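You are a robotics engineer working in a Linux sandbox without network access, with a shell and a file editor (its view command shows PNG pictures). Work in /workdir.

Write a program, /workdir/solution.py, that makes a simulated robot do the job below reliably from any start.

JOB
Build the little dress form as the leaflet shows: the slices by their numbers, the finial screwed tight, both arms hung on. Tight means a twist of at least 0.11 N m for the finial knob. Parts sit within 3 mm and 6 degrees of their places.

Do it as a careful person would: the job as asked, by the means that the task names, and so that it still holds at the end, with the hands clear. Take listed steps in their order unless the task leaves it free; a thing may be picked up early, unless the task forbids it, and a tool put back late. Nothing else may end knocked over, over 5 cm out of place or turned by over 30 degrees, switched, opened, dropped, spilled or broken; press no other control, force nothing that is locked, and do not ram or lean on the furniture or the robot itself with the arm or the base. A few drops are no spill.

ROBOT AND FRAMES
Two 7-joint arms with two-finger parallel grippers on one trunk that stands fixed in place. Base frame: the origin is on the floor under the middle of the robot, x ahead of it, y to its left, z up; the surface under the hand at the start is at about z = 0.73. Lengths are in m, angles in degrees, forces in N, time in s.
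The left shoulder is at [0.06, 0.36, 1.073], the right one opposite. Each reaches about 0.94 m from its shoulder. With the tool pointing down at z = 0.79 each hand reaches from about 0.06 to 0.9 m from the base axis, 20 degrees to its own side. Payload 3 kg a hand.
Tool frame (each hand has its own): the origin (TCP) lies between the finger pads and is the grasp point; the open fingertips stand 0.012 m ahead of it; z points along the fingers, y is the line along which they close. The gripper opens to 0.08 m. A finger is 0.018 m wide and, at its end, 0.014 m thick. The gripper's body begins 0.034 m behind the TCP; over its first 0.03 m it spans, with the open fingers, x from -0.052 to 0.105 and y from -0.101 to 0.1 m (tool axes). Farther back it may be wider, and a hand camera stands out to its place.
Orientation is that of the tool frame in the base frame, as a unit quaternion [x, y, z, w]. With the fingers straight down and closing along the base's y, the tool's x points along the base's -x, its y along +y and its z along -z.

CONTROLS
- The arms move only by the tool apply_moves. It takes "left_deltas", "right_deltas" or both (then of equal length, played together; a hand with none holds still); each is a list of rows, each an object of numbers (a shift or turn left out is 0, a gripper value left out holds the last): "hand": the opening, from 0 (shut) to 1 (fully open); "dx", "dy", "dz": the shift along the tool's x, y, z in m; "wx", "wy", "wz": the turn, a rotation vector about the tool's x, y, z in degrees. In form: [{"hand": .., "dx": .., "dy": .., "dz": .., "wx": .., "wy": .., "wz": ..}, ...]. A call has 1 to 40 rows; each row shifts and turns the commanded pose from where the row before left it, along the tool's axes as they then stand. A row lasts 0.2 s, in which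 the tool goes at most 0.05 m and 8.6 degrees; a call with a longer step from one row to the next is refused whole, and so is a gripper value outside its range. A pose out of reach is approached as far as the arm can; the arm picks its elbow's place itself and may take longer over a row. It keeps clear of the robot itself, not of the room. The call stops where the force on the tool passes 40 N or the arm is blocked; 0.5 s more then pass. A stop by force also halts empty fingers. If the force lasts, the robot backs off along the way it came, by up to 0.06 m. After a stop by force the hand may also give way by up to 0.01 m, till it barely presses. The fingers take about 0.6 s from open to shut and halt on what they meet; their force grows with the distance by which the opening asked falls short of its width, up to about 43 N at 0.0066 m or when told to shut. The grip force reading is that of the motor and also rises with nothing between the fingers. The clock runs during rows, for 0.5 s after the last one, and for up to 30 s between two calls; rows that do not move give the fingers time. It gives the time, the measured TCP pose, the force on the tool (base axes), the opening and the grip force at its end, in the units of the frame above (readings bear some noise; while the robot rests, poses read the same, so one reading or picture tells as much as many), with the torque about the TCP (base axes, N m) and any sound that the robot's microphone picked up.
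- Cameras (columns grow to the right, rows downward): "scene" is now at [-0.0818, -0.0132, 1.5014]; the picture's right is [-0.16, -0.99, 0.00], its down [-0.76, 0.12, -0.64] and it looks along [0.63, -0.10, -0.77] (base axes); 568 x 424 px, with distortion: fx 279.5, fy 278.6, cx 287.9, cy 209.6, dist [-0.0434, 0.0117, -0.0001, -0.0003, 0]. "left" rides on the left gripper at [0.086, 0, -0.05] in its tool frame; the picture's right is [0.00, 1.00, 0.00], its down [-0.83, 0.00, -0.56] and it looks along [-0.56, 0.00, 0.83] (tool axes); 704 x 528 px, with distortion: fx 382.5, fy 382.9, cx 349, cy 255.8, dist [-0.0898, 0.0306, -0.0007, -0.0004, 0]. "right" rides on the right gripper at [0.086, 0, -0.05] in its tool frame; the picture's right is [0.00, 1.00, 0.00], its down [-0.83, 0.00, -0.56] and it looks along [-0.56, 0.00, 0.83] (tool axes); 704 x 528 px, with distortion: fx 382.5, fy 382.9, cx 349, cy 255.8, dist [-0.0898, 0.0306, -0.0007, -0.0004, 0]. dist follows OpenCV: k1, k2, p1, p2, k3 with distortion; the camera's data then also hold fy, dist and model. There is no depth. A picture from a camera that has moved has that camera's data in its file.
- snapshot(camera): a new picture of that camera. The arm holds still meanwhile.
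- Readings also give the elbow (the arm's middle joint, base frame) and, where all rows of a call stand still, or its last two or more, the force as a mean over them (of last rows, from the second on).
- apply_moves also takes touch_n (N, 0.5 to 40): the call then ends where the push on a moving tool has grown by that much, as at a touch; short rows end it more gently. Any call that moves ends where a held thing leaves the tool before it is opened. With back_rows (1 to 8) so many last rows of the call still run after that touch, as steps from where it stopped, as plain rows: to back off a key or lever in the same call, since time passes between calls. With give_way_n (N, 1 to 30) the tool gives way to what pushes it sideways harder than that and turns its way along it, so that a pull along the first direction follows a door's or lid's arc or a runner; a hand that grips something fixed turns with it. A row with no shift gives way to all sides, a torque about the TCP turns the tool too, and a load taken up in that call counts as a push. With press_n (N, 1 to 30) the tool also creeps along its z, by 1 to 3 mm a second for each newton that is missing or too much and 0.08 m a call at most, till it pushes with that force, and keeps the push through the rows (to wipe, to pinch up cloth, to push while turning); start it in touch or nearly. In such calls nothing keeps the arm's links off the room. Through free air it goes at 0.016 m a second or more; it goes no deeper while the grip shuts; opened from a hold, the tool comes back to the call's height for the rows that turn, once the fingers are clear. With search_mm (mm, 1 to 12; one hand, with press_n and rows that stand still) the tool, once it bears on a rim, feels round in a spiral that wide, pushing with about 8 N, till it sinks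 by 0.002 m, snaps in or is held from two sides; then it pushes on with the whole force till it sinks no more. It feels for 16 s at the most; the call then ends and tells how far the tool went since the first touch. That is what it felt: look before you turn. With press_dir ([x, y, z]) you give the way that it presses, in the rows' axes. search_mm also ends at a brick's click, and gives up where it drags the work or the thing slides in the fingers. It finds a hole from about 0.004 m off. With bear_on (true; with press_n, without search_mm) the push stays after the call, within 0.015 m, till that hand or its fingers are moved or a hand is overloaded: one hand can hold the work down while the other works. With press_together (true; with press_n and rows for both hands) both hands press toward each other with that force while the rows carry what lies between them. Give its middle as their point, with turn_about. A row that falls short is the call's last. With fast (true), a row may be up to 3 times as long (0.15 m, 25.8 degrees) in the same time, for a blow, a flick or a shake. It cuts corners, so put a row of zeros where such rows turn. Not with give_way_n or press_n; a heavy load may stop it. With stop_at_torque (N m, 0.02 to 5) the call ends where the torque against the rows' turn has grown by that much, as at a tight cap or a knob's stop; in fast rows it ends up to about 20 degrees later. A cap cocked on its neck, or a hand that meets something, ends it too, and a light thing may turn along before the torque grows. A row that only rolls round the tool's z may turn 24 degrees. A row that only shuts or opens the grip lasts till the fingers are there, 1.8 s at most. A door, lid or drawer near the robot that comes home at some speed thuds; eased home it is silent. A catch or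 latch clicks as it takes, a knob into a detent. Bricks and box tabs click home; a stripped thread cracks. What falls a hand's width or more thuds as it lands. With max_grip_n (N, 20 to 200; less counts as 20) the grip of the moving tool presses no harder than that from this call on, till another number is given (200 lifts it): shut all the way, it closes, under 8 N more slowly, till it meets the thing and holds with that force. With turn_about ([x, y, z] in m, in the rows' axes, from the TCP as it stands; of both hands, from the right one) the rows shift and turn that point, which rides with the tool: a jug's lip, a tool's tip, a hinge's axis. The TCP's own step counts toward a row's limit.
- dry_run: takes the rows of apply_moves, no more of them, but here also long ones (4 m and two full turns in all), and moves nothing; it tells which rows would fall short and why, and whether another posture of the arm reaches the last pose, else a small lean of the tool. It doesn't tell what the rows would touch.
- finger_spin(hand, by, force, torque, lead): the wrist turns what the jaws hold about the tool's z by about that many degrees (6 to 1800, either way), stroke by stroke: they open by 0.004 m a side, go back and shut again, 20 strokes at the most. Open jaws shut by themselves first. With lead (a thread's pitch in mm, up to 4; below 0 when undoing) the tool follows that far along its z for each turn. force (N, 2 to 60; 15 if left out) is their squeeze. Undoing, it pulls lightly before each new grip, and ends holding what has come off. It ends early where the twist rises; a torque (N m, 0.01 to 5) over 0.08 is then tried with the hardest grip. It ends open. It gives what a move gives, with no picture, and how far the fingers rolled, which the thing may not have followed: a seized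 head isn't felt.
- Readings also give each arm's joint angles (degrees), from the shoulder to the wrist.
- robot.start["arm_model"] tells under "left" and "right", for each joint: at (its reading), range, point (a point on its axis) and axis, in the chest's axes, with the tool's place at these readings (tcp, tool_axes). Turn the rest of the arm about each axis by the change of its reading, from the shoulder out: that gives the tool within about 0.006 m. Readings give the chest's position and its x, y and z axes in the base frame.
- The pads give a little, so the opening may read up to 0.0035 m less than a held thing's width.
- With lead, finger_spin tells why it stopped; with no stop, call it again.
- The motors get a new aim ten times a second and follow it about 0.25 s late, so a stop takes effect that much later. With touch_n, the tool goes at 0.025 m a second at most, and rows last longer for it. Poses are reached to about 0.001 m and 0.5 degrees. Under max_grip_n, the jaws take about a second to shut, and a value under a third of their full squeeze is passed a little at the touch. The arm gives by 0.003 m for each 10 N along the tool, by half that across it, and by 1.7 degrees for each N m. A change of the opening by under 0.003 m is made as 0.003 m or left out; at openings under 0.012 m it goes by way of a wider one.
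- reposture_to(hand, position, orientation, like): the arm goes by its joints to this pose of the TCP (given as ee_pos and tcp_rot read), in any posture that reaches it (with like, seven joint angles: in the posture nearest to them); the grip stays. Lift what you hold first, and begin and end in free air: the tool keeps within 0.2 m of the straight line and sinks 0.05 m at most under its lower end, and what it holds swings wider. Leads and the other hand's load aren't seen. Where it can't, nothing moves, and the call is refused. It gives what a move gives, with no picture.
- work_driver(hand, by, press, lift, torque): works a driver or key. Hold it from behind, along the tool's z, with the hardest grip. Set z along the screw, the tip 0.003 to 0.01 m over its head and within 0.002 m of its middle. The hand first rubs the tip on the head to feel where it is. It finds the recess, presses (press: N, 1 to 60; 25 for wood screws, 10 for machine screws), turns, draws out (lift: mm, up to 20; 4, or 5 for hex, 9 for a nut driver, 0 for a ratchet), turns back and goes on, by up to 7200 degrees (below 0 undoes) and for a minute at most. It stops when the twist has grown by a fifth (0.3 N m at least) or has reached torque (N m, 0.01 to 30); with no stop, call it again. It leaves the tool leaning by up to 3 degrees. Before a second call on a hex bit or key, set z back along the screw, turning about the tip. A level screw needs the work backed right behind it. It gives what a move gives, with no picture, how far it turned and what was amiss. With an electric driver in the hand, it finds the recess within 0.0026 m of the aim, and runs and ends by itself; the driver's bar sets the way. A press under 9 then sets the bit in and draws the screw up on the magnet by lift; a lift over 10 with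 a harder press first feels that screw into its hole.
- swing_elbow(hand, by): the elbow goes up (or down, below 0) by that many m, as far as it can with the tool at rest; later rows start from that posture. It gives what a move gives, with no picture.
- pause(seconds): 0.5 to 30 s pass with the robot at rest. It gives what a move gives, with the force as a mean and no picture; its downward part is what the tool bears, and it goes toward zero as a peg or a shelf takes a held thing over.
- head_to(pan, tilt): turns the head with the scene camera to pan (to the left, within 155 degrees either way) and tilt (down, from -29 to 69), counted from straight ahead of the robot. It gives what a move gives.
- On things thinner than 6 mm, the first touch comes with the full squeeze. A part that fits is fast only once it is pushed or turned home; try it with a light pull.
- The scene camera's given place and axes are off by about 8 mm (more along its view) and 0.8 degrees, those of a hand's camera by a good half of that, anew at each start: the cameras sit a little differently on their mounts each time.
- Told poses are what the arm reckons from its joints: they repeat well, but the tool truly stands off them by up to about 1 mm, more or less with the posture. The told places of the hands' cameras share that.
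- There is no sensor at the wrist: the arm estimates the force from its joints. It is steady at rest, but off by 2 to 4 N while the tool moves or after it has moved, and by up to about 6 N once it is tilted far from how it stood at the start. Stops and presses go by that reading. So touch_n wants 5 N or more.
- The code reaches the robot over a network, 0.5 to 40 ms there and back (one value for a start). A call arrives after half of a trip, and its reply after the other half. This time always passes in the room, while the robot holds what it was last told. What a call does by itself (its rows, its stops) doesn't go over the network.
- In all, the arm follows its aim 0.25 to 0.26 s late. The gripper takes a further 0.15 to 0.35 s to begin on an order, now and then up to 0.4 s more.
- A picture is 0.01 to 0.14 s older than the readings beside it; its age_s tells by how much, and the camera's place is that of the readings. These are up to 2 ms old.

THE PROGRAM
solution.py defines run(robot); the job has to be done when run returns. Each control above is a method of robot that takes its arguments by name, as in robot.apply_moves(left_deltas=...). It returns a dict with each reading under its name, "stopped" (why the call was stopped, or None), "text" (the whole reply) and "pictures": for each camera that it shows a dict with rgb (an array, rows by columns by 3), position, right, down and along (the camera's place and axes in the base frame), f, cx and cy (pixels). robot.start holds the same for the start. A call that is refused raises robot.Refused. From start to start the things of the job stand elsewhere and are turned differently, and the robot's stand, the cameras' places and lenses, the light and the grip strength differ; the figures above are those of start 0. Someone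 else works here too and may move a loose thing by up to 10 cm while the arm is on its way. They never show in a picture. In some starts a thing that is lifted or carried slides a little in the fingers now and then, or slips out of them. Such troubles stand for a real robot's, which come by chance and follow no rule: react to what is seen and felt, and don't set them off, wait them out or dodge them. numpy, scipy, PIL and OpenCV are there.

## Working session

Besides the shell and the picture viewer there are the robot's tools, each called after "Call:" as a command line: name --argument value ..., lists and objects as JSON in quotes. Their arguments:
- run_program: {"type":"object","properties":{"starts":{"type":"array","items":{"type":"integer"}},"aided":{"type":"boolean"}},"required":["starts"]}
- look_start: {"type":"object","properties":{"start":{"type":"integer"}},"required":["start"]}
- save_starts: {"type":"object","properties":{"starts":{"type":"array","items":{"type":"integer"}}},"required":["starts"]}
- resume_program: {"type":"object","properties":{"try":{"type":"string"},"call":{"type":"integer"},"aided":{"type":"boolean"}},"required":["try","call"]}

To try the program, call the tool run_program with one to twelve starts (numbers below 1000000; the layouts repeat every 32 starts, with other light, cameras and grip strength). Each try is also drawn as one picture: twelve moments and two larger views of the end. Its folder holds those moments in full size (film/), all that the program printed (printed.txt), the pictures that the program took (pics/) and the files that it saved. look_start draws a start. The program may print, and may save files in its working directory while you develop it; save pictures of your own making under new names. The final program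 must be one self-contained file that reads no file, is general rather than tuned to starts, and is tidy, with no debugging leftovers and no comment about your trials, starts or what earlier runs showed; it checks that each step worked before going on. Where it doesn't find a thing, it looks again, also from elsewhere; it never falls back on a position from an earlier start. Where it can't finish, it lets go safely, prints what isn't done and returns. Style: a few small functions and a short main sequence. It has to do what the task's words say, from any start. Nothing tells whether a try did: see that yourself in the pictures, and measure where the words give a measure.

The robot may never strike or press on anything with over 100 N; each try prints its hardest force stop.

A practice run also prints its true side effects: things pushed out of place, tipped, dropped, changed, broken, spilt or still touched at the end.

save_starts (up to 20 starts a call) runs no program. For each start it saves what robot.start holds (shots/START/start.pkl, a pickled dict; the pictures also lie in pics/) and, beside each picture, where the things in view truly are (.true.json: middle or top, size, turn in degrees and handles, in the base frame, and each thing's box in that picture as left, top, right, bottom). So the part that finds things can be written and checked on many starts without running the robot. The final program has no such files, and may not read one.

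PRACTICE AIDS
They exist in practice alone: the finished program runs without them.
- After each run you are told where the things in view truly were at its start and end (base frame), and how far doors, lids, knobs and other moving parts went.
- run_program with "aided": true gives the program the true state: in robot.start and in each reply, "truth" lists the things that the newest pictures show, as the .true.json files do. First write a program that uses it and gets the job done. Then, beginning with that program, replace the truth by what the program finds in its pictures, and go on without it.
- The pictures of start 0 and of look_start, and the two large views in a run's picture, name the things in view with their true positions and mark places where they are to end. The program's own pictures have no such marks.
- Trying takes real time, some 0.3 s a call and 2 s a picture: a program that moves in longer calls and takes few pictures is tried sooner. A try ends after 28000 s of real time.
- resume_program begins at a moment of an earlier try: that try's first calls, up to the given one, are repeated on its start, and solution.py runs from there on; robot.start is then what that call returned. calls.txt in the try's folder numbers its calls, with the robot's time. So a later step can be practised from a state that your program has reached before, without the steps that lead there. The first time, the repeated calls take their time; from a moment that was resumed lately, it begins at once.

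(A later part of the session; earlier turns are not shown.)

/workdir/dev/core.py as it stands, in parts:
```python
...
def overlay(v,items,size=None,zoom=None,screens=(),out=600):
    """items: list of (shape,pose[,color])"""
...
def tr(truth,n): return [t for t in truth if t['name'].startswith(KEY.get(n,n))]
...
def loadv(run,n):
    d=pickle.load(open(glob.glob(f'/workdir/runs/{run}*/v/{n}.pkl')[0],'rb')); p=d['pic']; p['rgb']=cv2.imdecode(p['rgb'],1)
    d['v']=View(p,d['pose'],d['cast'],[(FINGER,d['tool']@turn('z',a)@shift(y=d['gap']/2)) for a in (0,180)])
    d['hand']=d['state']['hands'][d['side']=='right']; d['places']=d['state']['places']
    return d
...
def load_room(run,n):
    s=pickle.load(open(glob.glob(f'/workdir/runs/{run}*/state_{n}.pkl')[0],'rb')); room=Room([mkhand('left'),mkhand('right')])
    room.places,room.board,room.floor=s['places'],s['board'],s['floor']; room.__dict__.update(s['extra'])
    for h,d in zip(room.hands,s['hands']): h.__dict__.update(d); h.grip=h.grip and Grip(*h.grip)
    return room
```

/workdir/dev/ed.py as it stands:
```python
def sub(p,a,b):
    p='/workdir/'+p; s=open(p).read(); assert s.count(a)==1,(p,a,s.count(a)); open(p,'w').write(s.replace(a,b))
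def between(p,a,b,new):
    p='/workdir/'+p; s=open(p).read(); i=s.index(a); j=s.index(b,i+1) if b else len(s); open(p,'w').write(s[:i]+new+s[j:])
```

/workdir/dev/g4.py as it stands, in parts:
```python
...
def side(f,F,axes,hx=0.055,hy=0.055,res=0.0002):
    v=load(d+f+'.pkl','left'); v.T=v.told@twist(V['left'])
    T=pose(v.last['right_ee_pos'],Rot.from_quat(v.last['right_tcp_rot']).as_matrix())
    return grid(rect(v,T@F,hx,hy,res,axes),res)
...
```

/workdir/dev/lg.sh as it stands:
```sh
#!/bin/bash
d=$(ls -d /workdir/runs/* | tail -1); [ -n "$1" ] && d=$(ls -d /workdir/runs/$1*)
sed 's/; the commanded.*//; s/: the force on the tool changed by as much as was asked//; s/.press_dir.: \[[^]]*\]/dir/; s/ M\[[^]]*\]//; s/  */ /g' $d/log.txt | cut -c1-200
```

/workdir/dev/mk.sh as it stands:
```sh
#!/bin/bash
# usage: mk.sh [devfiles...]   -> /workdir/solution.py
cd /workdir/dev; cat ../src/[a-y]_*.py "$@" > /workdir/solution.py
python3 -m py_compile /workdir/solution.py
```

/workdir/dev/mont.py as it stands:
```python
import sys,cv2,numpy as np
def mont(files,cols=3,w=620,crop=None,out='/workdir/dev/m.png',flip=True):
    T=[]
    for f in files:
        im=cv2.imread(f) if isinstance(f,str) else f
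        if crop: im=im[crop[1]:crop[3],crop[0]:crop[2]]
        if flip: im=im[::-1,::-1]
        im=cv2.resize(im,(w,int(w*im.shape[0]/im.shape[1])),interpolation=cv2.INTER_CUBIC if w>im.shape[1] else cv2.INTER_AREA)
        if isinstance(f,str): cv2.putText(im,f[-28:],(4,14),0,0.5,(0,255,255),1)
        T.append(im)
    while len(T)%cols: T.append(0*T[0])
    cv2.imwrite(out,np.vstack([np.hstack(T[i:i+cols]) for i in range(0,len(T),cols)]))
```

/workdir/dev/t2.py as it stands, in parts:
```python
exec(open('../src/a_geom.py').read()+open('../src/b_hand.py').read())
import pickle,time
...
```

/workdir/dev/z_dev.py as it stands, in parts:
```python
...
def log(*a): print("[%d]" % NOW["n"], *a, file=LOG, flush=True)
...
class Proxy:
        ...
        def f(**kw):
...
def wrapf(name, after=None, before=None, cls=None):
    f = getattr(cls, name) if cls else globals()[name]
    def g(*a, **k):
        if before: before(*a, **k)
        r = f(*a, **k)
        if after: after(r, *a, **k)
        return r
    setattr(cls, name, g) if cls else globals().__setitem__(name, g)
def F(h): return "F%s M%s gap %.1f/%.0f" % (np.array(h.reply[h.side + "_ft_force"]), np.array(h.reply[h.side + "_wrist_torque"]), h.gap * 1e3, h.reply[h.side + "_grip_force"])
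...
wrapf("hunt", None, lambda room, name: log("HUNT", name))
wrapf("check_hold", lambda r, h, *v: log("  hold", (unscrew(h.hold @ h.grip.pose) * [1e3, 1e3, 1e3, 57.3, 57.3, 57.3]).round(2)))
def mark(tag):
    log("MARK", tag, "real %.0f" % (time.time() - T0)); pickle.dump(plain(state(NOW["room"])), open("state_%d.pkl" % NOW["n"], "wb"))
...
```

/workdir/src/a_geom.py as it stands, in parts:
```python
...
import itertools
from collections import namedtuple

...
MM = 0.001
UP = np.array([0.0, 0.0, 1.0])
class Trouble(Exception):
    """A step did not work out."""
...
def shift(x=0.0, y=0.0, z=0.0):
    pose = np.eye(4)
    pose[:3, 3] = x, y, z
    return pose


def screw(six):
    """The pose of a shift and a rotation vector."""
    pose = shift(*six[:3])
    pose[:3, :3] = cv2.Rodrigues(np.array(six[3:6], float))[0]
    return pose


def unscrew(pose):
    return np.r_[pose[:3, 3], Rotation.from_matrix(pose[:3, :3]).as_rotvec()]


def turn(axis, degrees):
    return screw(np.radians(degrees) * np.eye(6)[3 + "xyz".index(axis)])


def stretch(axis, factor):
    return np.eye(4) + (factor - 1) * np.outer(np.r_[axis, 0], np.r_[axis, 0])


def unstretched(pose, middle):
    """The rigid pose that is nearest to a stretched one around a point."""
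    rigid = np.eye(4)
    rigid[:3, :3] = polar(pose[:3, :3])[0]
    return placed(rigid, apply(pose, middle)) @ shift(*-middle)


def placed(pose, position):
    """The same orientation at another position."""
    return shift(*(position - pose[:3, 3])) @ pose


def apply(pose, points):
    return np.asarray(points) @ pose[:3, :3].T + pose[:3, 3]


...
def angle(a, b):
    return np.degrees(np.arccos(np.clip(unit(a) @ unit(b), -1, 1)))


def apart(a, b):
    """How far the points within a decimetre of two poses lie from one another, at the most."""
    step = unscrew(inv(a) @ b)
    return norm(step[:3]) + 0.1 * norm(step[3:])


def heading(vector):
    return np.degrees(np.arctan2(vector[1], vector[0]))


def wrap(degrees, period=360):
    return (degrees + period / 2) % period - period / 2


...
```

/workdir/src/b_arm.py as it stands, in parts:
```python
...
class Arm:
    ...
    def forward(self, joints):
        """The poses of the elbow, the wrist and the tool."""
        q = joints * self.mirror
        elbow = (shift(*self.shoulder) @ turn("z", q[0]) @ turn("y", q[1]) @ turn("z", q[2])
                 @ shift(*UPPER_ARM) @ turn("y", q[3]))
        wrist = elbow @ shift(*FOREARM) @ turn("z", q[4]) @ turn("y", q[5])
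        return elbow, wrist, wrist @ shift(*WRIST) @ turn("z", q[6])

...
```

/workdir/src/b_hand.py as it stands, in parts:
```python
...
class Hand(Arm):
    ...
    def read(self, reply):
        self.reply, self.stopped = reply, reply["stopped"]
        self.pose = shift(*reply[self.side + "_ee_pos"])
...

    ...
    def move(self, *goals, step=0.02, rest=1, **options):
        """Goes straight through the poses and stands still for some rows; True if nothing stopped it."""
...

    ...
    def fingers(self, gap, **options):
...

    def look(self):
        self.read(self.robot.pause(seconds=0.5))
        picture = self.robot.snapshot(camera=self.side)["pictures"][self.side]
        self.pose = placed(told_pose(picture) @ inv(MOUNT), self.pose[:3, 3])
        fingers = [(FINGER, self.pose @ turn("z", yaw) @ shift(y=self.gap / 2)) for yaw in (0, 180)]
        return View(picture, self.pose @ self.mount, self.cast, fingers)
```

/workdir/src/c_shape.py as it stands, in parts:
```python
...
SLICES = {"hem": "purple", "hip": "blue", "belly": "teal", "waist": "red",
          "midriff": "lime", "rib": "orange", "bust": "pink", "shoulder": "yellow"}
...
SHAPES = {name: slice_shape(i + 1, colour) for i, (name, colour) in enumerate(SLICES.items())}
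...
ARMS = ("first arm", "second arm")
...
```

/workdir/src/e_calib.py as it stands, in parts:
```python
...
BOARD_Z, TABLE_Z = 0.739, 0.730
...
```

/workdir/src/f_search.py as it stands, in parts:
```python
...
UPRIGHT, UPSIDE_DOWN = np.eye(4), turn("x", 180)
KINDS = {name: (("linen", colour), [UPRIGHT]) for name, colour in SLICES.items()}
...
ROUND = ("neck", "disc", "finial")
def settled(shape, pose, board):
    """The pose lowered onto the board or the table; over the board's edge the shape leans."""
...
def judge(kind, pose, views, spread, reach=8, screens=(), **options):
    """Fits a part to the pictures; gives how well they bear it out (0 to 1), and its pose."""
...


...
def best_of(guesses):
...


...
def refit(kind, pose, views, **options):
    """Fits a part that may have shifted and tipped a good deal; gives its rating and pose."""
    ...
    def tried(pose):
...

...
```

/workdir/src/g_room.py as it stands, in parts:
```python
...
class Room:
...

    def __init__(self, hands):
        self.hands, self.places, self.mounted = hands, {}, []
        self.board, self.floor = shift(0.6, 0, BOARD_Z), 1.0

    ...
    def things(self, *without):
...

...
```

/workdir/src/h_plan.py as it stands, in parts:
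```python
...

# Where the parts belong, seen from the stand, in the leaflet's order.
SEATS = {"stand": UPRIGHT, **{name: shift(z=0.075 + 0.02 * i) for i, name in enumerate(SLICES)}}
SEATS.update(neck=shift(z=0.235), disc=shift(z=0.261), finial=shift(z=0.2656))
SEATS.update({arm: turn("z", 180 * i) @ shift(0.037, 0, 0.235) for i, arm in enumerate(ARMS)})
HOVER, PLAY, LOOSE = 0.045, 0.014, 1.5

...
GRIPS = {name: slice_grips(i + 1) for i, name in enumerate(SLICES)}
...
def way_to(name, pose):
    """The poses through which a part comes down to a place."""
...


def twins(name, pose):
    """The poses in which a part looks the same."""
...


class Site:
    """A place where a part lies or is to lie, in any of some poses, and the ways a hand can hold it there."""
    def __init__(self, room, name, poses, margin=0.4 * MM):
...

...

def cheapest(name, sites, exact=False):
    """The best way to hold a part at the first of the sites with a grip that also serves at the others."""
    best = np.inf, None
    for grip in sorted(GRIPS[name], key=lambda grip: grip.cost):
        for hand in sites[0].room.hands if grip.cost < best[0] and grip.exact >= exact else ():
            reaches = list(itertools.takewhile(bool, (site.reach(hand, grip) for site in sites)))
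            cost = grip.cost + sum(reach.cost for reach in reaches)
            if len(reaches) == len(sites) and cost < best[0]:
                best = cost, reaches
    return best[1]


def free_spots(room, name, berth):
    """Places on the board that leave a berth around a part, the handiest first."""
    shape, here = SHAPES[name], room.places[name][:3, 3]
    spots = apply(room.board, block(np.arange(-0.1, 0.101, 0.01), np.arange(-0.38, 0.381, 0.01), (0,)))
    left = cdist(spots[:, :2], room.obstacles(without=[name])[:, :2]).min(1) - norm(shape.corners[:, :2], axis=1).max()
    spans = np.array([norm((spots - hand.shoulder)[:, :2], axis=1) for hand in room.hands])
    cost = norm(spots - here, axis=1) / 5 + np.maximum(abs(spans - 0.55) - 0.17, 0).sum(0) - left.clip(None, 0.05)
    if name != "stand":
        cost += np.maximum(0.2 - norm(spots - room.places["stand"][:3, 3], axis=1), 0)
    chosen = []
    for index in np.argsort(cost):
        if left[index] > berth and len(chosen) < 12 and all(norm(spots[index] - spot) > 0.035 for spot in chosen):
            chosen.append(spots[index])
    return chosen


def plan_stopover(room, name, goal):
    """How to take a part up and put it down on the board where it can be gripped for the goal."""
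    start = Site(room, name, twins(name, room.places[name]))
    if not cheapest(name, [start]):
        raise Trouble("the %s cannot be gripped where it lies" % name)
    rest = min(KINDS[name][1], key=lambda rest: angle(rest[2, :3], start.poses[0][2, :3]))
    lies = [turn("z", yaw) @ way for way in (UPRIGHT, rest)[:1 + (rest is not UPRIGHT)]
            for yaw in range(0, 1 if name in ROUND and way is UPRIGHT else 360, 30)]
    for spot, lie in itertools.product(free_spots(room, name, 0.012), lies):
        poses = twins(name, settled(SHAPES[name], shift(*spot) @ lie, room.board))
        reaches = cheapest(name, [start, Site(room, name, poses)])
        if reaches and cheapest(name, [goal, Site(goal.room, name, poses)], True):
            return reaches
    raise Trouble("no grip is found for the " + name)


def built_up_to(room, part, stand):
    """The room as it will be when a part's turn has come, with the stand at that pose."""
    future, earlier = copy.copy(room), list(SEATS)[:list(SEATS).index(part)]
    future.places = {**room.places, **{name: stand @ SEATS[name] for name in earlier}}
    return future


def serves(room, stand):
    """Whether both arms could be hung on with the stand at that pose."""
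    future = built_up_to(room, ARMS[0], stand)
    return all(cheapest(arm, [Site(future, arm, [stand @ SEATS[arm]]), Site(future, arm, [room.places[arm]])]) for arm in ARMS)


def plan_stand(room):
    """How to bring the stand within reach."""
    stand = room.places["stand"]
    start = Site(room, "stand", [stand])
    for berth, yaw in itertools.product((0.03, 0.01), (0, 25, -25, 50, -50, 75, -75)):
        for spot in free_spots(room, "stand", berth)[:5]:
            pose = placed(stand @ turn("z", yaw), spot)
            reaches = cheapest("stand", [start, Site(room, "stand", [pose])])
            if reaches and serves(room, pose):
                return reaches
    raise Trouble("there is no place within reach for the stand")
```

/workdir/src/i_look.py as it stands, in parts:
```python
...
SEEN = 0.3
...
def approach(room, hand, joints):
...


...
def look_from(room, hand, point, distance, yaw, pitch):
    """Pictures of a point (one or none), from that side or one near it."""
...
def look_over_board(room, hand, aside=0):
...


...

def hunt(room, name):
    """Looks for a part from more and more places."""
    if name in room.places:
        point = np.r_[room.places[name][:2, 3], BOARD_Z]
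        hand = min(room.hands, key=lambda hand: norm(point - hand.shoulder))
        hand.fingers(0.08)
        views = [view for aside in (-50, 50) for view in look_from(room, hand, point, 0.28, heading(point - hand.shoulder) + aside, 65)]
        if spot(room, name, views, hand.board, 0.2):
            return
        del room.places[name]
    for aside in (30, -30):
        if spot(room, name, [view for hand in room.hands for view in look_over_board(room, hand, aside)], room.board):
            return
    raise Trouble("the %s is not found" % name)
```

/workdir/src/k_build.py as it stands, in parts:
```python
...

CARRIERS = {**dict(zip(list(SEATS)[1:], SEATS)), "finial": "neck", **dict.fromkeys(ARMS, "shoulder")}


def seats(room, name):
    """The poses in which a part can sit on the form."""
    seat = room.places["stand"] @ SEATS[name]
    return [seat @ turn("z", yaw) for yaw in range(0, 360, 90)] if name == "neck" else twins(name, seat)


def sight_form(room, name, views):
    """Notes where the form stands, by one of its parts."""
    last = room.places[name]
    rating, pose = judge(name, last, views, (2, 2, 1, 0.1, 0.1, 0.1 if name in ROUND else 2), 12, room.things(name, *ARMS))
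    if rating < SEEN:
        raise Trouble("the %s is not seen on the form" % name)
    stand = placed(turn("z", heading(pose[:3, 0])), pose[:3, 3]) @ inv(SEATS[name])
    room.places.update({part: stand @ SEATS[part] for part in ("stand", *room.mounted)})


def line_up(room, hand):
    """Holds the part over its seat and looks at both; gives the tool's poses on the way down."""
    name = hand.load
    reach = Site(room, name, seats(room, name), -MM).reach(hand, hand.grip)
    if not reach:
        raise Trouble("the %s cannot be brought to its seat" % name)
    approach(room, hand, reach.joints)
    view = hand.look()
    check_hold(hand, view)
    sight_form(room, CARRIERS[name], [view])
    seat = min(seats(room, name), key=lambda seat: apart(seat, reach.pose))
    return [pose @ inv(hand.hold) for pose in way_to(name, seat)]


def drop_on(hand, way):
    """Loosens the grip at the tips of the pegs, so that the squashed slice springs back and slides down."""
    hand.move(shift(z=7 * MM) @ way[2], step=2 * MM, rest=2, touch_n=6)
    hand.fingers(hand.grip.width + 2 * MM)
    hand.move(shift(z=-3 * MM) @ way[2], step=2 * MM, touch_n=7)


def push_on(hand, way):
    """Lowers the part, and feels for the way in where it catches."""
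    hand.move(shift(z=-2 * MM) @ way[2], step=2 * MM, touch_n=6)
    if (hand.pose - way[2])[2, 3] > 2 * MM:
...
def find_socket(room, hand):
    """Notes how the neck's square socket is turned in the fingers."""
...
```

View /workdir/runs/022_start0/film.png

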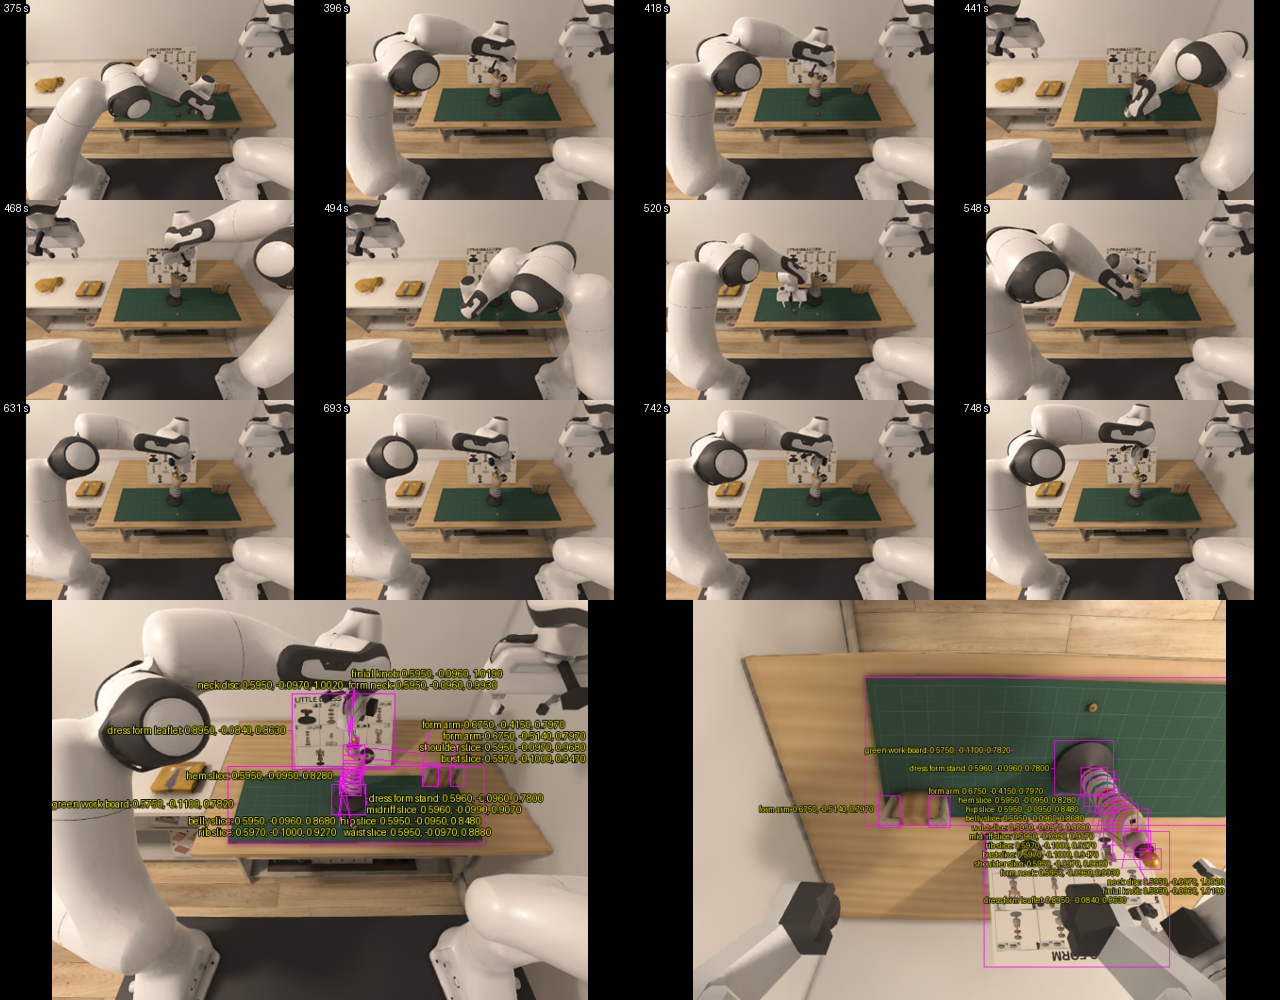

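```bash
cd /workdir/dev; ./lg.sh 022 | grep '^\[' | head -72; cat > t28.py <<'E'
from core import *
for n in sorted(int(f[:-4]) for f in os.listdir(glob.glob(f'/workdir/runs/{sys.argv[1]}*/v')[0])):
    d=loadv(sys.argv[1],n); o=[]
    for k in sys.argv[2:]:
        for t in tr(d['truth'],k): o.append('%s %s y%s t%s'%(k[:4],(np.array(t['centre'])*1e3).round(1),t['yaw'],t['tilt']))
    print(n,' | '.join(o))
E
python3 t28.py 022 shoulder disc finial; python3 -c "
from core import *
d=loadv('022',389); print(tr(d['truth'],'finial'),tr(d['truth'],'hem'))"; cat ../runs/022_start0/printed.txt; ls ../runs/022_start0
```

```text
[309] TAKE finial right w29 tilt 15 cost 3.60
[314] travel r [ 51. 22. -3. 150. -0. -9. -149.] dq 6.5 t 478
[316] judge finial 0.66 [ 1.02 -0.09 0.36 0.79 0.22 -0.55] T [ 1.1 0. -0.1] yaw -80.6 tilt 81.7/78
[317] fingers 43 {} F[ 3.8 -0.5 -0.3] gap 41.8/0
[318] move r {} err [ 0.26 -0.28 -0.29 0.16 -0.02 -0.04] F[ 2.9 -0.7 0.4] gap 41.8/0
[319] move r {'touch_n': 8} err [-0.44 -0.38 -0.19 0.16 -0.02 -0.04] F[ 2.4 -0.9 2.4] gap 41.8/0
[320] fingers 0 {'max_grip_n': 30} F[ 2.5 -1. 2.5] gap 28.8/29
[321] move r {} err [-0.24 -0.48 0.31 0.16 -0.02 -0.04] F[ 0.5 -0.2 -0.9] gap 28.8/29
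[323] refit finial 0.68 s 1.012 [ 0.75 -0.22 1.05 0.78 0.13 0.84] T [ 2.1 -0.3 1.4] yaw 44.8 tilt 81.0/78
[323] hold [ 1.46 0.19 -0.91 0.84 -0.08 -0.69]
[323] PUT [0.47 0.07 0.75] right w29 tilt 0 cost 3.44
[324] travel r [ 64. 33. -17. 120. 0. 20. -40.] dq 0.3 t 493
[326] refit finial 0.54 s 1.002 [ 0.06 -0.48 0.46 -0.35 -0.77 -0.9 ] T [-0.6 -1.9 1.3] yaw 98.2 tilt 76.4/75
[326] hold [ 1.85 0.17 -1.35 1.61 0.46 0.12]
[327] apply_moves stopped in row 5 (right hand)
[327] move r {'touch_n': 6} err [-0.37 0.11 2.6 -0.25 0.07 0.06] F[ 2.7 -0.3 1.7] gap 28.6/28
[328] fingers 43 {} F[ 2.3 -0.4 1.5] gap 42.7/0
[329] move r {} err [-0.27 -0.39 -0.13 -0.25 0.07 0.06] F[ 2.9 0.6 -0.3] gap 42.7/0
[330] TAKE finial left w22 tilt 36 cost 1.88
[334] travel r [ -4. -42. 0. 130. 0. 92. -4.] dq 0.3 t 510
[336] travel l [ 28. 38. 0. 105. 17. 71. 18.] dq 1.3 t 514
[338] judge finial 0.08 [ 0.43 0.87 -0.09 0. 0.04 0.04] T [ 1.4 12.1 -0.2] yaw 88.1 tilt 76.5/77
[338] search finial 0.80 T [-0.1 0.5 -0. ] yaw -97.0 tilt 75.3/77
[338] TAKE finial left w22 tilt 25 cost 1.88
[341] travel l [ 30. 33. 3. 112. 9. 59. 15.] dq 0.9 t 522
[343] judge finial 0.76 [-0.04 -0.01 -0.1 -0.11 -0.45 0.02] T [-0.1 0.5 -0.1] yaw -97.2 tilt 74.9/77
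[344] fingers 36 {} F[ 0. -0.5 -0.6] gap 34.8/0
[345] move l {} err [-0.32 0.34 -0.77 -0.16 0.08 0.12] F[ 0.7 -0.3 0.1] gap 34.8/0
[346] move l {'touch_n': 8} err [-0.22 0.44 0.03 -0.16 0.08 0.12] F[ 0.9 -0.9 0.9] gap 34.8/0
[347] fingers 0 {'max_grip_n': 30} F[ 1. -0.1 0.9] gap 21.1/27
[348] move l {} err [ 0.18 0.24 -0.07 -0.16 0.08 0.12] F[ 1.1 -1. 0.8] gap 21.1/27
[350] refit finial 0.78 s 1.014 [-0.65 0.7 1.53 0.22 1.42 1. ] T [-0.6 -0.1 1. ] yaw -99.4 tilt 76.3/77
[350] hold [ 0.94 0.21 -1.01 0.26 1.39 -0.85]
[354] travel l [ 58. 16. -19. 122. -0. -7. 6.] dq 7.1 t 541
[356] refit finial 0.69 s 1.014 [ 0.09 -0.03 -0.01 0.67 0.85 0.26] T [-1.6 2. -0.8] yaw -124.5 tilt 2.5/2
[356] hold [ 0.77 0.22 -0.91 0.02 2.47 -0.99]
[356] judge neck 0.44 [-1.24 1.16 -0.57 -0. -0. -0. ] T [-1.3 1.2 -0.5] yaw 178.7 tilt 0.0/0
[356] MARK lined finial real 246
[357] move l {} err [ 0.37 0.17 0.35 0.16 0.08 -0. ] F[ 0.3 -1. -2.7] gap 21.1/27
[358] apply_moves stopped in row 13 (left hand)
[358] move l {'touch_n': 6} err [-0.03 0.27 6.15 -0.06 -0.06 0.08] F[ 0.2 -2.9 -1.2] gap 20.9/27
[358] HEIGHT [-0. 0.3 6.1]
[359] move l {'press_n': 8, dir} err [ 0. 0. 0. 0. 0. -0.] F[-0.4 -2.4 8. ] gap 20.9/27
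[359] HEIGHT [0.1 0.3 5.8]
[361] refit finial 0.66 s 1.012 [0.02 0. 0.02 0.2 0.27 0.31] T [-1.2 1.3 -1.4] yaw -124.0 tilt 0.2/0
[361] hold [ 0.74 0.21 -0.91 -0.1 2.63 -1.09]
[362] fingers 36 {} F[-0.1 -2.6 -1.4] gap 36.0/0
[363] move l {} err [ 0.57 0.57 -6.15 0.2 0.23 0.01] F[-0.5 -1.6 -1.8] gap 36.0/0
[366] refit finial 0.64 s 1.000 [ 0.28 0.29 0.7 0.14 -0.07 0.29] T [-0.9 1.6 -0.7] yaw -123.9 tilt 0.3/0
[366] MARK set real 272
[369] travel l [40. 28. -0. 79. 0. 73. 4.] dq 1.4 t 560
[371] judge neck 0.40 [ 1.43 -0.89 0.34 -0. -0. 0. ] T [ 0.1 0.3 -0.2] yaw 178.7 tilt 0.0/0
[371] refit finial 0.79 s 1.000 [ 0.94 -0.37 0.53 0.12 0.9 -0.03] T [-0.4 0.8 -0.2] yaw -139.3 tilt 0.9/0
[372] fingers 36 {} F[-0.3 -1.3 -1.2] gap 34.8/0
[373] move l {'touch_n': 8} err [ 0.16 0.5 0.77 0.22 -0.07 -0.08] F[-0.3 0.8 -0.6] gap 34.8/0
[373] MARK around real 280
[374] finger_spin fingers rolled: 1110.0 | strokes: 7
[374] SPIN [-0.5 1. 0.1] F[ 0.7 -0.8 -0.9] gap 34.1/0 [ 8.6 36.4 42.3 83.1 -25.4 69.7 -193. ] time: 630.7
[376] refit finial 0.67 s 1.000 [-0.04 -1.39 -1.78 -0.35 0.32 0.61] T [ 0.1 -1.1 0.5] yaw -98.7 tilt 0.5/0
[377] finger_spin fingers rolled: 900.0 | strokes: 6
[377] SPIN [-1.2 0.6 2.1] F[ 0.4 -1.2 -2. ] gap 33.1/0 [ 6.6 37.1 45. 83.1 -26. 69.9 -192.8] time: 692.9
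[379] refit finial 0.67 s 1.000 [-0.44 -2.05 -4.01 0.41 0.45 3.32] T [-0.3 -0.7 1.3] yaw 79.0 tilt 0.6/0
[380] finger_spin fingers rolled: 191.0 | strokes: 4 | stopped: the twist at the wrist rose to the torque asked for
[380] SPIN [-1.2 0.2 2.2] F[ 0.2 -0.6 -0.8] gap 34.1/0 [ 23.8 30.7 21. 83.8 -11. 66.9 -48.9] time: 727.8
[382] refit finial 0.71 s 1.000 [-0.74 0.21 -4.82 -3.43 1.07 29.91] T [0.4 1.5 0.5] yaw -59.4 tilt 3.6/0
[383] finger_spin fingers rolled: 18.0 | strokes: 2 | stopped: the twist at the wrist rose to the torque asked for
[383] SPIN [-0.9 0.3 2.2] F[ 1.5 -0.6 -1. ] gap 34.1/0 [ 21.3 31.4 24.3 83.6 -12.7 67.2 -68.8] time: 742.4
[385] refit finial 0.56 s 1.000 [-0.56 -0.8 -5.18 3.97 -6.17 11.83] T [0.6 0.5 0.1] yaw -75.6 tilt 7.3/0
[386] move l {} err [-0.3 -0.1 -0.2 0.02 -0.07 0. ] F[-0.4 -0.7 -0.7] gap 34.1/0
[389] MARK screwed real 830
316 disc [ 596.  -95. 1002.] y-97.0 t0 | fini [382. -11. 741.] y-176.0 t78
323 disc [ 596.  -95. 1002.] y-97.0 t0 | fini [382. -11. 786.] y-176.0 t78
326 disc [ 596.  -95. 1002.] y-97.0 t0 | fini [489.  70. 795.] y79.0 t75
338 disc [ 596.  -95. 1002.] y-97.0 t0 | fini [487.  57. 750.] y89.0 t77
343 disc [ 596.  -95. 1002.] y-97.0 t0 | fini [487.  57. 750.] y89.0 t77
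350 disc [ 596.  -95. 1002.] y-97.0 t0 | fini [487.  58. 795.] y89.0 t77
356 shou [597. -96. 968.] y40.0 t0 | disc [ 596.  -95. 1002.] y-97.0 t0 | fini [ 597.  -95. 1064.] y89.0 t2
361 shou [597. -96. 968.] y40.0 t0 | disc [ 597.  -95. 1002.] y-97.0 t0 | fini [ 596.  -95. 1025.] y88.0 t0
366 shou [597. -96. 968.] y40.0 t0 | disc [ 597.  -95. 1002.] y-97.0 t0 | fini [ 596.  -95. 1025.] y88.0 t0
371 shou [597. -96. 968.] y40.0 t0 | disc [ 597.  -95. 1002.] y-97.0 t0 | fini [ 596.  -95. 1025.] y88.0 t0
376 shou [596. -96. 968.] y29.0 t0 | disc [ 596.  -95. 1002.] y-111.0 t0 | fini [ 596.  -95. 1022.] y63.0 t0
379 shou [596. -96. 968.] y28.0 t0 | disc [ 596.  -96. 1002.] y-113.0 t0 | fini [ 596.  -96. 1019.] y-112.0 t0
382 shou [595. -97. 968.] y25.0 t0 | disc [ 596.  -97. 1002.] y-116.0 t0 | fini [ 595.  -96. 1019.] y53.0 t0
385 shou [595. -97. 968.] y25.0 t0 | disc [ 595.  -97. 1002.] y-116.0 t0 | fini [ 595.  -96. 1019.] y51.0 t0
389 shou [595. -97. 968.] y25.0 t0 | disc [ 595.  -97. 1002.] y-116.0 t0 | fini [ 595.  -96. 1019.] y51.0 t0
[{'name': 'finial knob', 'centre': [0.595, -0.096, 1.019], 'size': [0.022, 0.022, 0.029], 'yaw': 51.0, 'tilt': 0, 'foot_top_z': [1.004, 1.033]}] [{'name': 'hem slice', 'centre': [0.595, -0.095, 0.828], 'size': [0.088, 0.057, 0.028], 'yaw': 38.0, 'tilt': 0, 'foot_top_z': [0.814, 0.842]}]
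calls.txt
film
film.png
log.txt
pics
printed.txt
solution.py
state_356.pkl
state_366.pkl
state_373.pkl
state_389.pkl
v
```

```bash
cd /workdir/dev; cat > t29.py <<'E'
from core import *
ims=[]
for n in (323,350,356,361,366,371,379,389):
    d=loadv('022',n); v=d['v']; h=d['hand']
    P=d['tool']@h['hold'] if h['load'] else d['places']['finial']
    r,P=refit('finial',P,[v]); im=overlay(v,[(SHAPES['finial'],P)],out=440); ims.append(im)
mont(ims,4,440,flip=False)
E
python3 t29.py
```

```text
(no output)
```

View /workdir/dev/m.png

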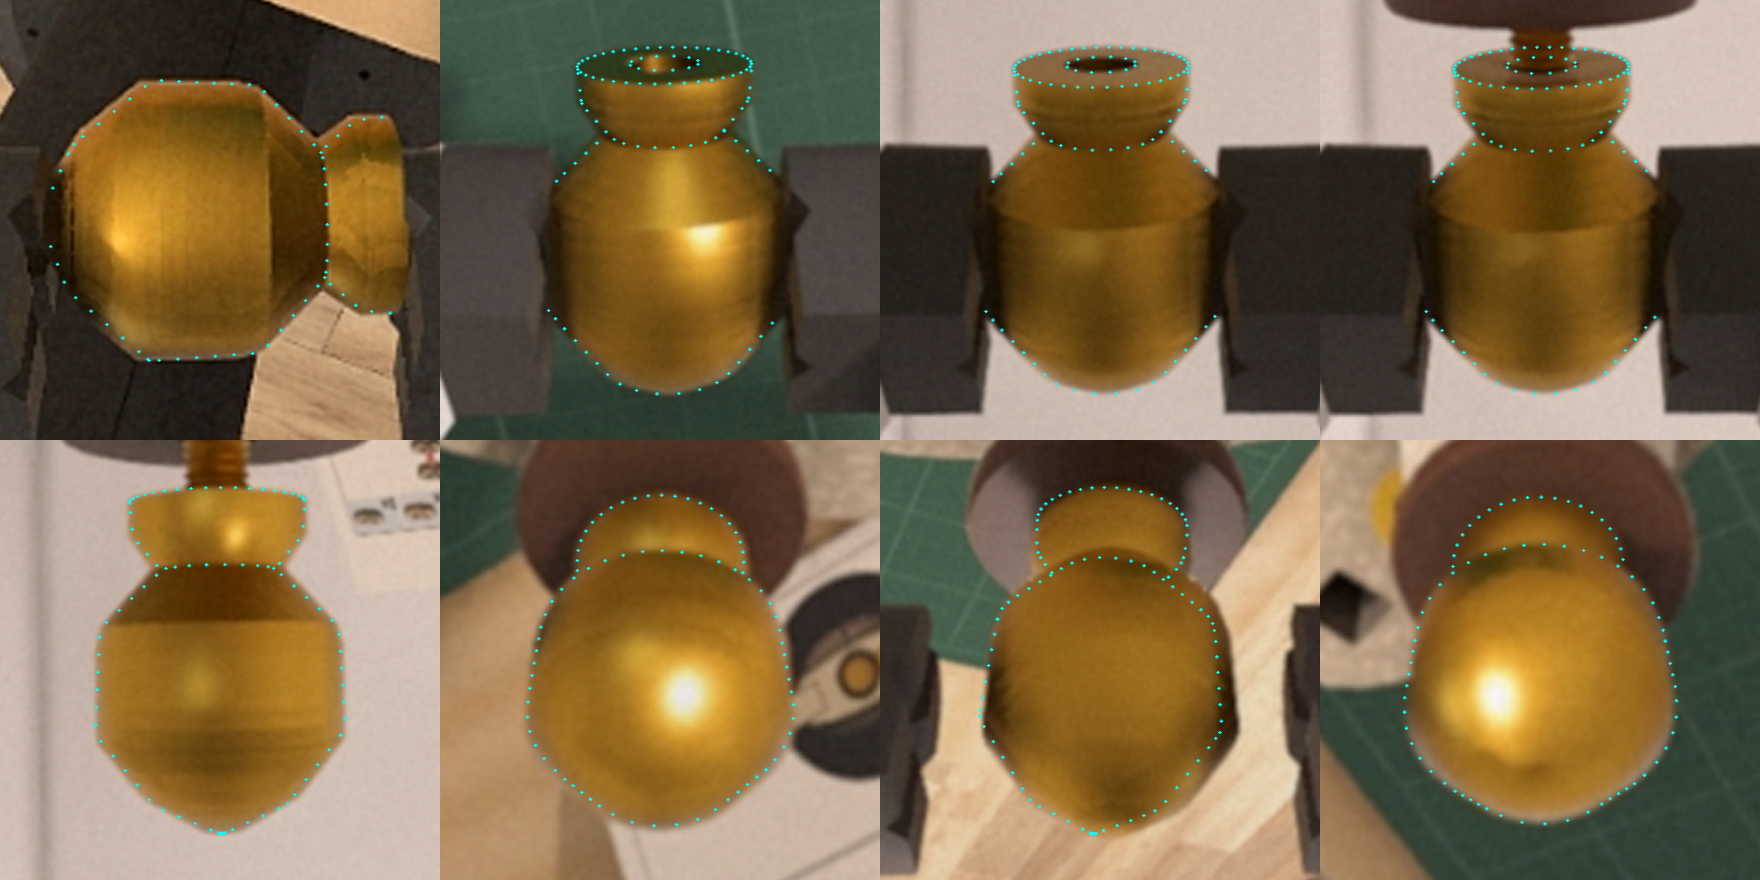

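```bash
cd /workdir/dev; cat > /tmp/e.py <<'E'
import sys; sys.path.insert(0,'/workdir/dev')
from ed import *
sub('src/a_geom.py','from collections import namedtuple','from collections import Counter, namedtuple')
sub('src/g_room.py','''    def __init__(self, hands):
        self.hands, self.places, self.mounted = hands, {}, []
''','''    def __init__(self, hands):
        self.hands, self.places, self.mounted, self.tried = hands, {}, ["stand"], Counter()
''')
sub('src/h_plan.py','finial=shift(z=0.2656))','finial=shift(z=0.2656 + THREAD))')
sub('src/h_plan.py','''# Where the parts belong, seen from the stand, in the leaflet's order.
''','''# Where the parts belong, seen from the stand, in the leaflet's order; the finial at the start of its thread.
THREAD = 0.006
''')
between('src/h_plan.py','def cheapest','def free_spots','''def cheapest(*sites, suits=lambda grip: True):
    """The best way to hold a part at the first of the sites with a grip that also serves at the others."""
    room, name, best = sites[0].room, sites[0].name, (np.inf, None)
    for grip in sorted(filter(suits, GRIPS[name]), key=lambda grip: grip.cost):
        for hand in room.hands if grip.cost < best[0] else ():
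            reaches = list(itertools.takewhile(bool, (site.reach(hand, grip) for site in sites)))
            cost = grip.cost + sum(reach.cost for reach in reaches) + room.tried[name, hand.side, grip.pose.tobytes()] / 2
            if len(reaches) == len(sites) and cost < best[0]:
                best = cost, reaches
    return best[1]


def exact(grip):
    return grip.exact


def lying(room, name):
    """The site where a part is now."""
    return Site(room, name, twins(name, room.places[name]))


''')
between('src/h_plan.py','def plan_stopover','def built_up_to','''def stopovers(room, name):
    """Sites on the board where a part can be put down."""
    rest = min(KINDS[name][1], key=lambda rest: angle(rest[2, :3], room.places[name][2, :3]))
    lies = [turn("z", yaw) @ way for way in (UPRIGHT, rest)[:1 + (rest is not UPRIGHT)]
            for yaw in range(0, 1 if name in ROUND and way is UPRIGHT else 360, 30)]
    for spot, lie in itertools.product(free_spots(room, name, 0.012), lies):
        yield Site(room, name, twins(name, settled(SHAPES[name], shift(*spot) @ lie, room.board)))


def plan_stopover(room, name, goal):
    """How to take a part up and put it down on the board where it can be gripped for the goal."""
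    start = lying(room, name)
    for site in stopovers(room, name) if cheapest(start) else ():
        reaches = cheapest(start, site)
        if reaches and cheapest(goal, Site(goal.room, name, site.poses), suits=exact):
            return reaches
    raise Trouble("no grip is found for the " + name)


''')
sub('src/h_plan.py','''cheapest(arm, [Site(future, arm, [stand @ SEATS[arm]]), Site(future, arm, [room.places[arm]])]) for arm in ARMS)''','''cheapest(Site(future, arm, [stand @ SEATS[arm]]), lying(future, arm)) for arm in ARMS)''')
sub('src/h_plan.py','''    stand = room.places["stand"]
    start = Site(room, "stand", [stand])
''','''    stand, start = room.places["stand"], lying(room, "stand")
''')
sub('src/h_plan.py','cheapest("stand", [start, Site(room, "stand", [pose])])','cheapest(start, Site(room, "stand", [pose]))')
between('src/i_look.py','def hunt',None,'''def look_around(room, name, level=0.0):
    """Looks for a part near its last place, from two sides; it rests at that level above the board."""
    point = np.r_[room.places[name][:2, 3], BOARD_Z + level]
    hand = min(room.hands, key=lambda hand: norm(point - hand.shoulder))
    hand.fingers(0.08)
    views = [view for aside in (-50, 50) for view in look_from(room, hand, point, 0.28, heading(point - hand.shoulder) + aside, 65)]
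    return spot(room, name, views, shift(z=level) @ hand.board, 0.2)


def hunt(room, name):
    """Looks for a part from more and more places."""
    if name in room.places and look_around(room, name):
        return
    room.places.pop(name, None)
    for aside in (30, -30):
        if spot(room, name, [view for hand in room.hands for view in look_over_board(room, hand, aside)], room.board):
            return
    raise Trouble("the %s is not found" % name)
''')
E
python3 /tmp/e.py
cat > ../src/j_carry.py <<'E'


# ---------------------------------------------------------------- taking parts up and putting them down

def see_hold(hand, view):
    """Notes how the part sits in the fingers, which squash a soft part; False if it is not seen there."""
    share, squeeze = (hand.gap + MM) / hand.grip.width, hand.pose[:3, 1]
    squashed = hand.pose @ stretch((0, 1, 0), min(share, 1)) @ hand.hold
    rating, pose = refit(hand.load, squashed, [view], squeeze=squeeze) if hand.gap > EMPTY else (0, None)
    if rating >= SEEN:
        change = unscrew(inv(hand.pose @ hand.hold) @ unstretched(pose, SHAPES[hand.load].middle))
        hand.hold = hand.hold @ screw(change * (0.5 if apart(screw(change), UPRIGHT) < 2 * MM else 1))
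        view.screens.append((SHAPES[hand.load], pose))
    return rating >= SEEN


def check_hold(hand):
    """A picture that shows the part in the fingers."""
    view = hand.look()
    if not see_hold(hand, view):
        raise Trouble("the %s is not in the fingers" % hand.load)
    return view


def straddle(hand, grip, way):
    """Brings the open fingers down the way."""
    hand.fingers(grip.width + PLAY)
    hand.move(way[0])
    if not hand.move(*way[1:], rest=2, touch_n=8):
        hand.move(*way[1::-1])
        raise Trouble("the fingers met something")


def take(room, name, reach):
    """Grips a part and lifts it; False if it turns out to lie elsewhere."""
    hand, grip = reach.hand, reach.grip
    room.tried[name, hand.side, grip.pose.tobytes()] += 1
    hand.fingers(0.08)
    approach(room, hand, reach.joints)
    if not spot(room, name, [hand.look()], hand.board, 0.06):
        hunt(room, name)
        return False
    reach = lying(room, name).reach(hand, grip)
    if not reach or apart(hand.forward(reach.joints)[2], hand.pose) > 0.04:
        return False
    way = [pose @ grip.pose for pose in way_to(name, reach.pose)]
    straddle(hand, grip, way)
    hand.fingers(0, max_grip_n=200 if name == "stand" else 30)
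    hand.load, hand.hold, hand.grip = name, inv(hand.pose) @ reach.pose, grip
    hand.move(*way[1::-1])
    check_hold(hand)
    return True


def release(room, hand, way):
    """Lets go of the part where it is, and draws back along the way."""
    room.places[hand.load], hand.load = hand.pose @ hand.hold, None
    hand.fingers(min(hand.grip.width, hand.gap + 6 * MM) + PLAY)
    hand.move(*way, step=0.01)
    hand.fingers(0.08)


def put_down(room, reach):
    """Sets the part on the board."""
    hand, name = reach.hand, reach.hand.load
    approach(room, hand, reach.joints)
    see_hold(hand, hand.look())
    way = [pose @ reach.grip.pose for pose in way_to(name, reach.pose)]
    drop = apply(way[-1] @ hand.hold, SHAPES[name].corners)[:, 2].min() - hand.board[2, 3]
    hand.move(way[1], shift(z=-drop - MM) @ way[2], touch_n=6)
    release(room, hand, way[1::-1])
    room.places[name] = settled(SHAPES[name], room.places[name], hand.board)


def fetch(room, name, goals):
    """Takes a part up with a grip that can bring it to one of the goals; gives the hand."""
    for _ in range(6):
        goal = Site(room, name, goals)
        direct = cheapest(lying(room, name), goal, suits=exact)
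        first, second = direct or plan_stopover(room, name, goal)
        if take(room, name, first):
            if direct:
                return first.hand
            put_down(room, second)
    raise Trouble("the %s could not be taken up" % name)


def set_aside(room, hand):
    """Frees a hand: puts down what it holds, or looks for what it has lost."""
    name = hand.load
    if hand.gap < EMPTY:
        hand.load = None
        hand.fingers(0.08)
        return hunt(room, name)
    reach = next(filter(None, (site.reach(hand, hand.grip) for site in stopovers(room, name))), None)
    if not reach:
        raise Trouble("there is no place to put the %s down" % name)
    put_down(room, reach)
E
sed -i 's/^HOVER, PLAY, LOOSE = 0.045, 0.014, 1.5/HOVER, PLAY, EMPTY, LOOSE = 0.045, 0.014, 0.004, 1.5/' ../src/h_plan.py
cat > /tmp/e.py <<'E'
import sys; sys.path.insert(0,'/workdir/dev')
from ed import *
between('src/k_build.py','def seats','def drop_on','''def seats(room, name):
    """The poses in which a part can sit on the form."""
    seat = room.places[CARRIERS[name]] @ inv(SEATS[CARRIERS[name]]) @ SEATS[name]
    return [seat @ turn("z", yaw) for yaw in range(0, 360, 90)] if name == "neck" else twins(name, seat)


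def sight(room, name, view, yaws=(0,)):
    """Notes just where a part of the form is."""
    spread, others = (2, 2, 1, 0.1, 0.1, 0.1 if name in ROUND else 2), room.things(name, *ARMS)
    rating, pose = best_of(judge(name, room.places[name] @ turn("z", yaw), [view], spread, 12, others) for yaw in yaws)
    if rating < SEEN:
        raise Trouble("the %s is not seen on the form" % name)
    room.places[name] = placed(turn("z", heading(pose[:3, 0])), pose[:3, 3])


def find_form(room):
    """Looks whether the form has been moved, by its topmost oval part."""
    name = [part for part in room.mounted if part == "stand" or part in SLICES][-1]
    last = room.places[name]
    if look_around(room, name, SEATS[name][2, 3]):
        now = placed(turn("z", heading(room.places[name][:3, 0])), np.r_[room.places[name][:2, 3], last[2, 3]])
        room.places[name] = last
        if apart(now, last) > 5 * MM:
            room.places.update({part: now @ inv(last) @ room.places[part] for part in room.mounted})


def line_up(room, hand):
    """Holds the part just over its seat, looking at both; gives the seat and the tool's way to it."""
    name = hand.load
    reach = Site(room, name, seats(room, name), -MM).reach(hand, hand.grip)
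    if not reach:
        raise Trouble("the %s cannot be brought to its seat" % name)
    approach(room, hand, reach.joints)
    sight(room, CARRIERS[name], check_hold(hand))
    seat = min(seats(room, name), key=lambda seat: apart(seat, reach.pose))
    hand.move(*(pose @ inv(hand.hold) for pose in way_to(name, seat)[:2]))
    check_hold(hand)
    way = [pose @ inv(hand.hold) for pose in way_to(name, seat)]
    hand.move(way[1], rest=2)
    return seat, way


''')
s=open('/workdir/src/k_build.py').read()
s+='''

def is_seated(room, name, seat, hand):
    """Sees whether a part sits at its seat; in doubt, also from the side."""
    views, middle = [hand.look()], apply(seat, SHAPES[name].middle)
    for aside in (0, -50, 50):
        if aside:
            views += look_from(room, hand, middle, 0.2, heading(middle - hand.shoulder) + aside, 40)
        rating, pose = refit(name, seat, views, screens=room.things(name))
        skew = max(angle(pose[:3, axis], seat[:3, axis]) for axis in ((2,) if name in ROUND else (0, 2)))
        if rating >= SEEN and norm(apply(pose, SHAPES[name].middle) - middle) < 2 * MM and skew < 4:
            room.places[name] = seat
            return True
    if rating >= SEEN:
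        room.places[name] = pose
    return False


def mount(room, name):
    """Fetches a part and fits it to the form."""
    hand = fetch(room, name, seats(room, name))
    if name == "neck":
        find_socket(room, hand)
    seat, way = line_up(room, hand)
    (drop_on if name in SLICES else push_on)(hand, way)
    release(room, hand, way[1::-1])
    if not is_seated(room, name, seat, hand):
        raise Trouble("the %s did not go into its place" % name)
    room.mounted.append(name)


def come_over(room, name, suits):
    """Brings an open hand over a round part of the form."""
    reaches = cheapest(lying(room, name), suits=suits)
    if not reaches:
        raise Trouble("the %s is out of reach" % name)
    reaches[0].hand.fingers(0.08)
    approach(room, reaches[0].hand, reaches[0].joints)
    return reaches[0]


def tighten(room, name):
    """Screws the finial down till the twist is reached."""
    hand, grip, pose, _, _ = come_over(room, name, lambda grip: grip.cost == 0)
    sight(room, "neck", hand.look())
    seat = placed(pose, seats(room, name)[0][:3, 3] - THREAD * UP)
    way = [shift(z=2 * MM) @ step @ grip.pose for step in way_to(name, seat)]
    straddle(hand, grip, way)
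    for _ in range(6):
        tight = hand.spin(by=1800, lead=1, torque=TWIST)
        hand.move(placed(hand.pose, way[0 if tight else 2][:3, 3]))
        if tight:
            break
    if not (tight and is_seated(room, name, seat, hand)):
        raise Trouble("the finial did not go down tight")


def straighten(room, name):
    """Screwing winds the slices up within the play of their pegs; turns them back by the neck, a little too far at first."""
    for _ in range(4):
        hand, grip, pose, _, _ = come_over(room, name, lambda grip: grip.width > 0.02)
        sight(room, "shoulder", hand.look(), range(-20, 11, 5))
        twist = wrap(heading(room.places["stand"][:3, 0]) - heading(room.places["shoulder"][:3, 0]))
        if abs(twist) < 2.5:
            return
        pose = placed(pose, seats(room, name)[0][:3, 3])
        way = [step @ grip.pose for step in way_to(name, pose)]
        straddle(hand, grip, way)
        hand.fingers(0, max_grip_n=20)
        yaws = np.sign(twist) * np.r_[0:abs(twist) + 10:3, abs(twist) + 10:abs(twist) - 3:-3, abs(twist)]
        hand.move(*(pose @ turn("z", yaw) @ grip.pose for yaw in yaws))
        hand.fingers(grip.width + PLAY)
        hand.move(shift(z=HOVER) @ hand.pose, step=0.01)
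    raise Trouble("the slices stay twisted")
'''
s=s.replace('''**dict.fromkeys(ARMS, "shoulder")}
''','''**dict.fromkeys(ARMS, "shoulder")}
TWIST = 0.2
''')
open('/workdir/src/k_build.py','w').write(s)
sub('src/b_hand.py','''    def look(self):''','''    def spin(self, **options):
        """Turns what is between the fingers; True if the twist stopped it."""
        self.read(self.robot.finger_spin(hand=self.side, **options))
        self.aim = self.pose
        return "twist" in (self.stopped or "")

    def look(self):''')
sub('dev/z_dev.py','''wrapf("check_hold", ''','''wrapf("spin", lambda r, h, **k: log("  spin", r, repr(h.stopped), F(h)), cls=Hand)
wrapf("is_seated", lambda r, room, name, *a: log("SEATED", name, r))
wrapf("see_hold", ''')
E
python3 /tmp/e.py; cp ../runs/022_start0/state_389.pkl st389.pkl; cat > e5.py <<'E'

@guarded
def run(robot):
    robot, room = start(robot, "/workdir/dev/st389.pkl")
    room.mounted = list(SEATS)[:-2]
    straighten(room, "neck"); mark("straight")
    log([(t["name"][:5], t["yaw"]) for t in NOW["truth"]["last"]])
    for arm in ARMS: mount(room, arm); mark("done " + arm)
E
./mk.sh z_dev.py e5.py; cat > t27.py <<'E'
from core import *
room=load_room('022',389); room.mounted=list(SEATS)[:-2]
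r=cheapest(lying(room,'neck'))[0]; print(r.hand.side,(r.pose@r.grip.pose).round(2),r.grip.pose.round(3),r.joints,r.cost)
for a in ARMS:
    r=cheapest(lying(room,a),Site(room,a,seats(room,a)),suits=exact); print(r and (r[0].hand.side,r[0].grip.pose.round(2),r[0].cost,r[1].cost))
E
python3 t27.py
```

```text
left [[ 0.55  0.63 -0.55  0.6 ]
 [ 0.44 -0.78 -0.44 -0.09]
 [-0.71  0.   -0.71  0.99]
 [ 0.    0.    0.    1.  ]] [[-0.71  0.    0.71 -0.01]
 [ 0.    1.    0.    0.  ]
 [-0.71  0.   -0.71  0.02]
 [ 0.    0.    0.    1.  ]] [  27.9    42.16    1.09   65.6    40.12   92.31 -118.16] 1.9429101493884176
('right', array([[ 0.94, -0.  , -0.34,  0.02],
       [-0.  , -1.  ,  0.  ,  0.  ],
       [-0.34,  0.  , -0.94,  0.  ],
       [ 0.  ,  0.  ,  0.  ,  1.  ]]), np.float64(0.6485752970685495), np.float64(0.46893142356297424))
('right', array([[ 0.94, -0.  , -0.34,  0.02],
       [-0.  , -1.  ,  0.  ,  0.  ],
       [-0.34,  0.  , -0.94,  0.  ],
       [ 0.  ,  0.  ,  0.  ,  1.  ]]), np.float64(0.5050729517347735), np.float64(0.9133852010888386))
```

```bash
cd /workdir/dev; sed -i 's/lambda grip: grip.width > 0.02)/lambda grip: norm(grip.pose[:2, 3]) < 4 * MM)/' ../src/k_build.py; ./mk.sh z_dev.py e5.py
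```

```text
(no output)
```

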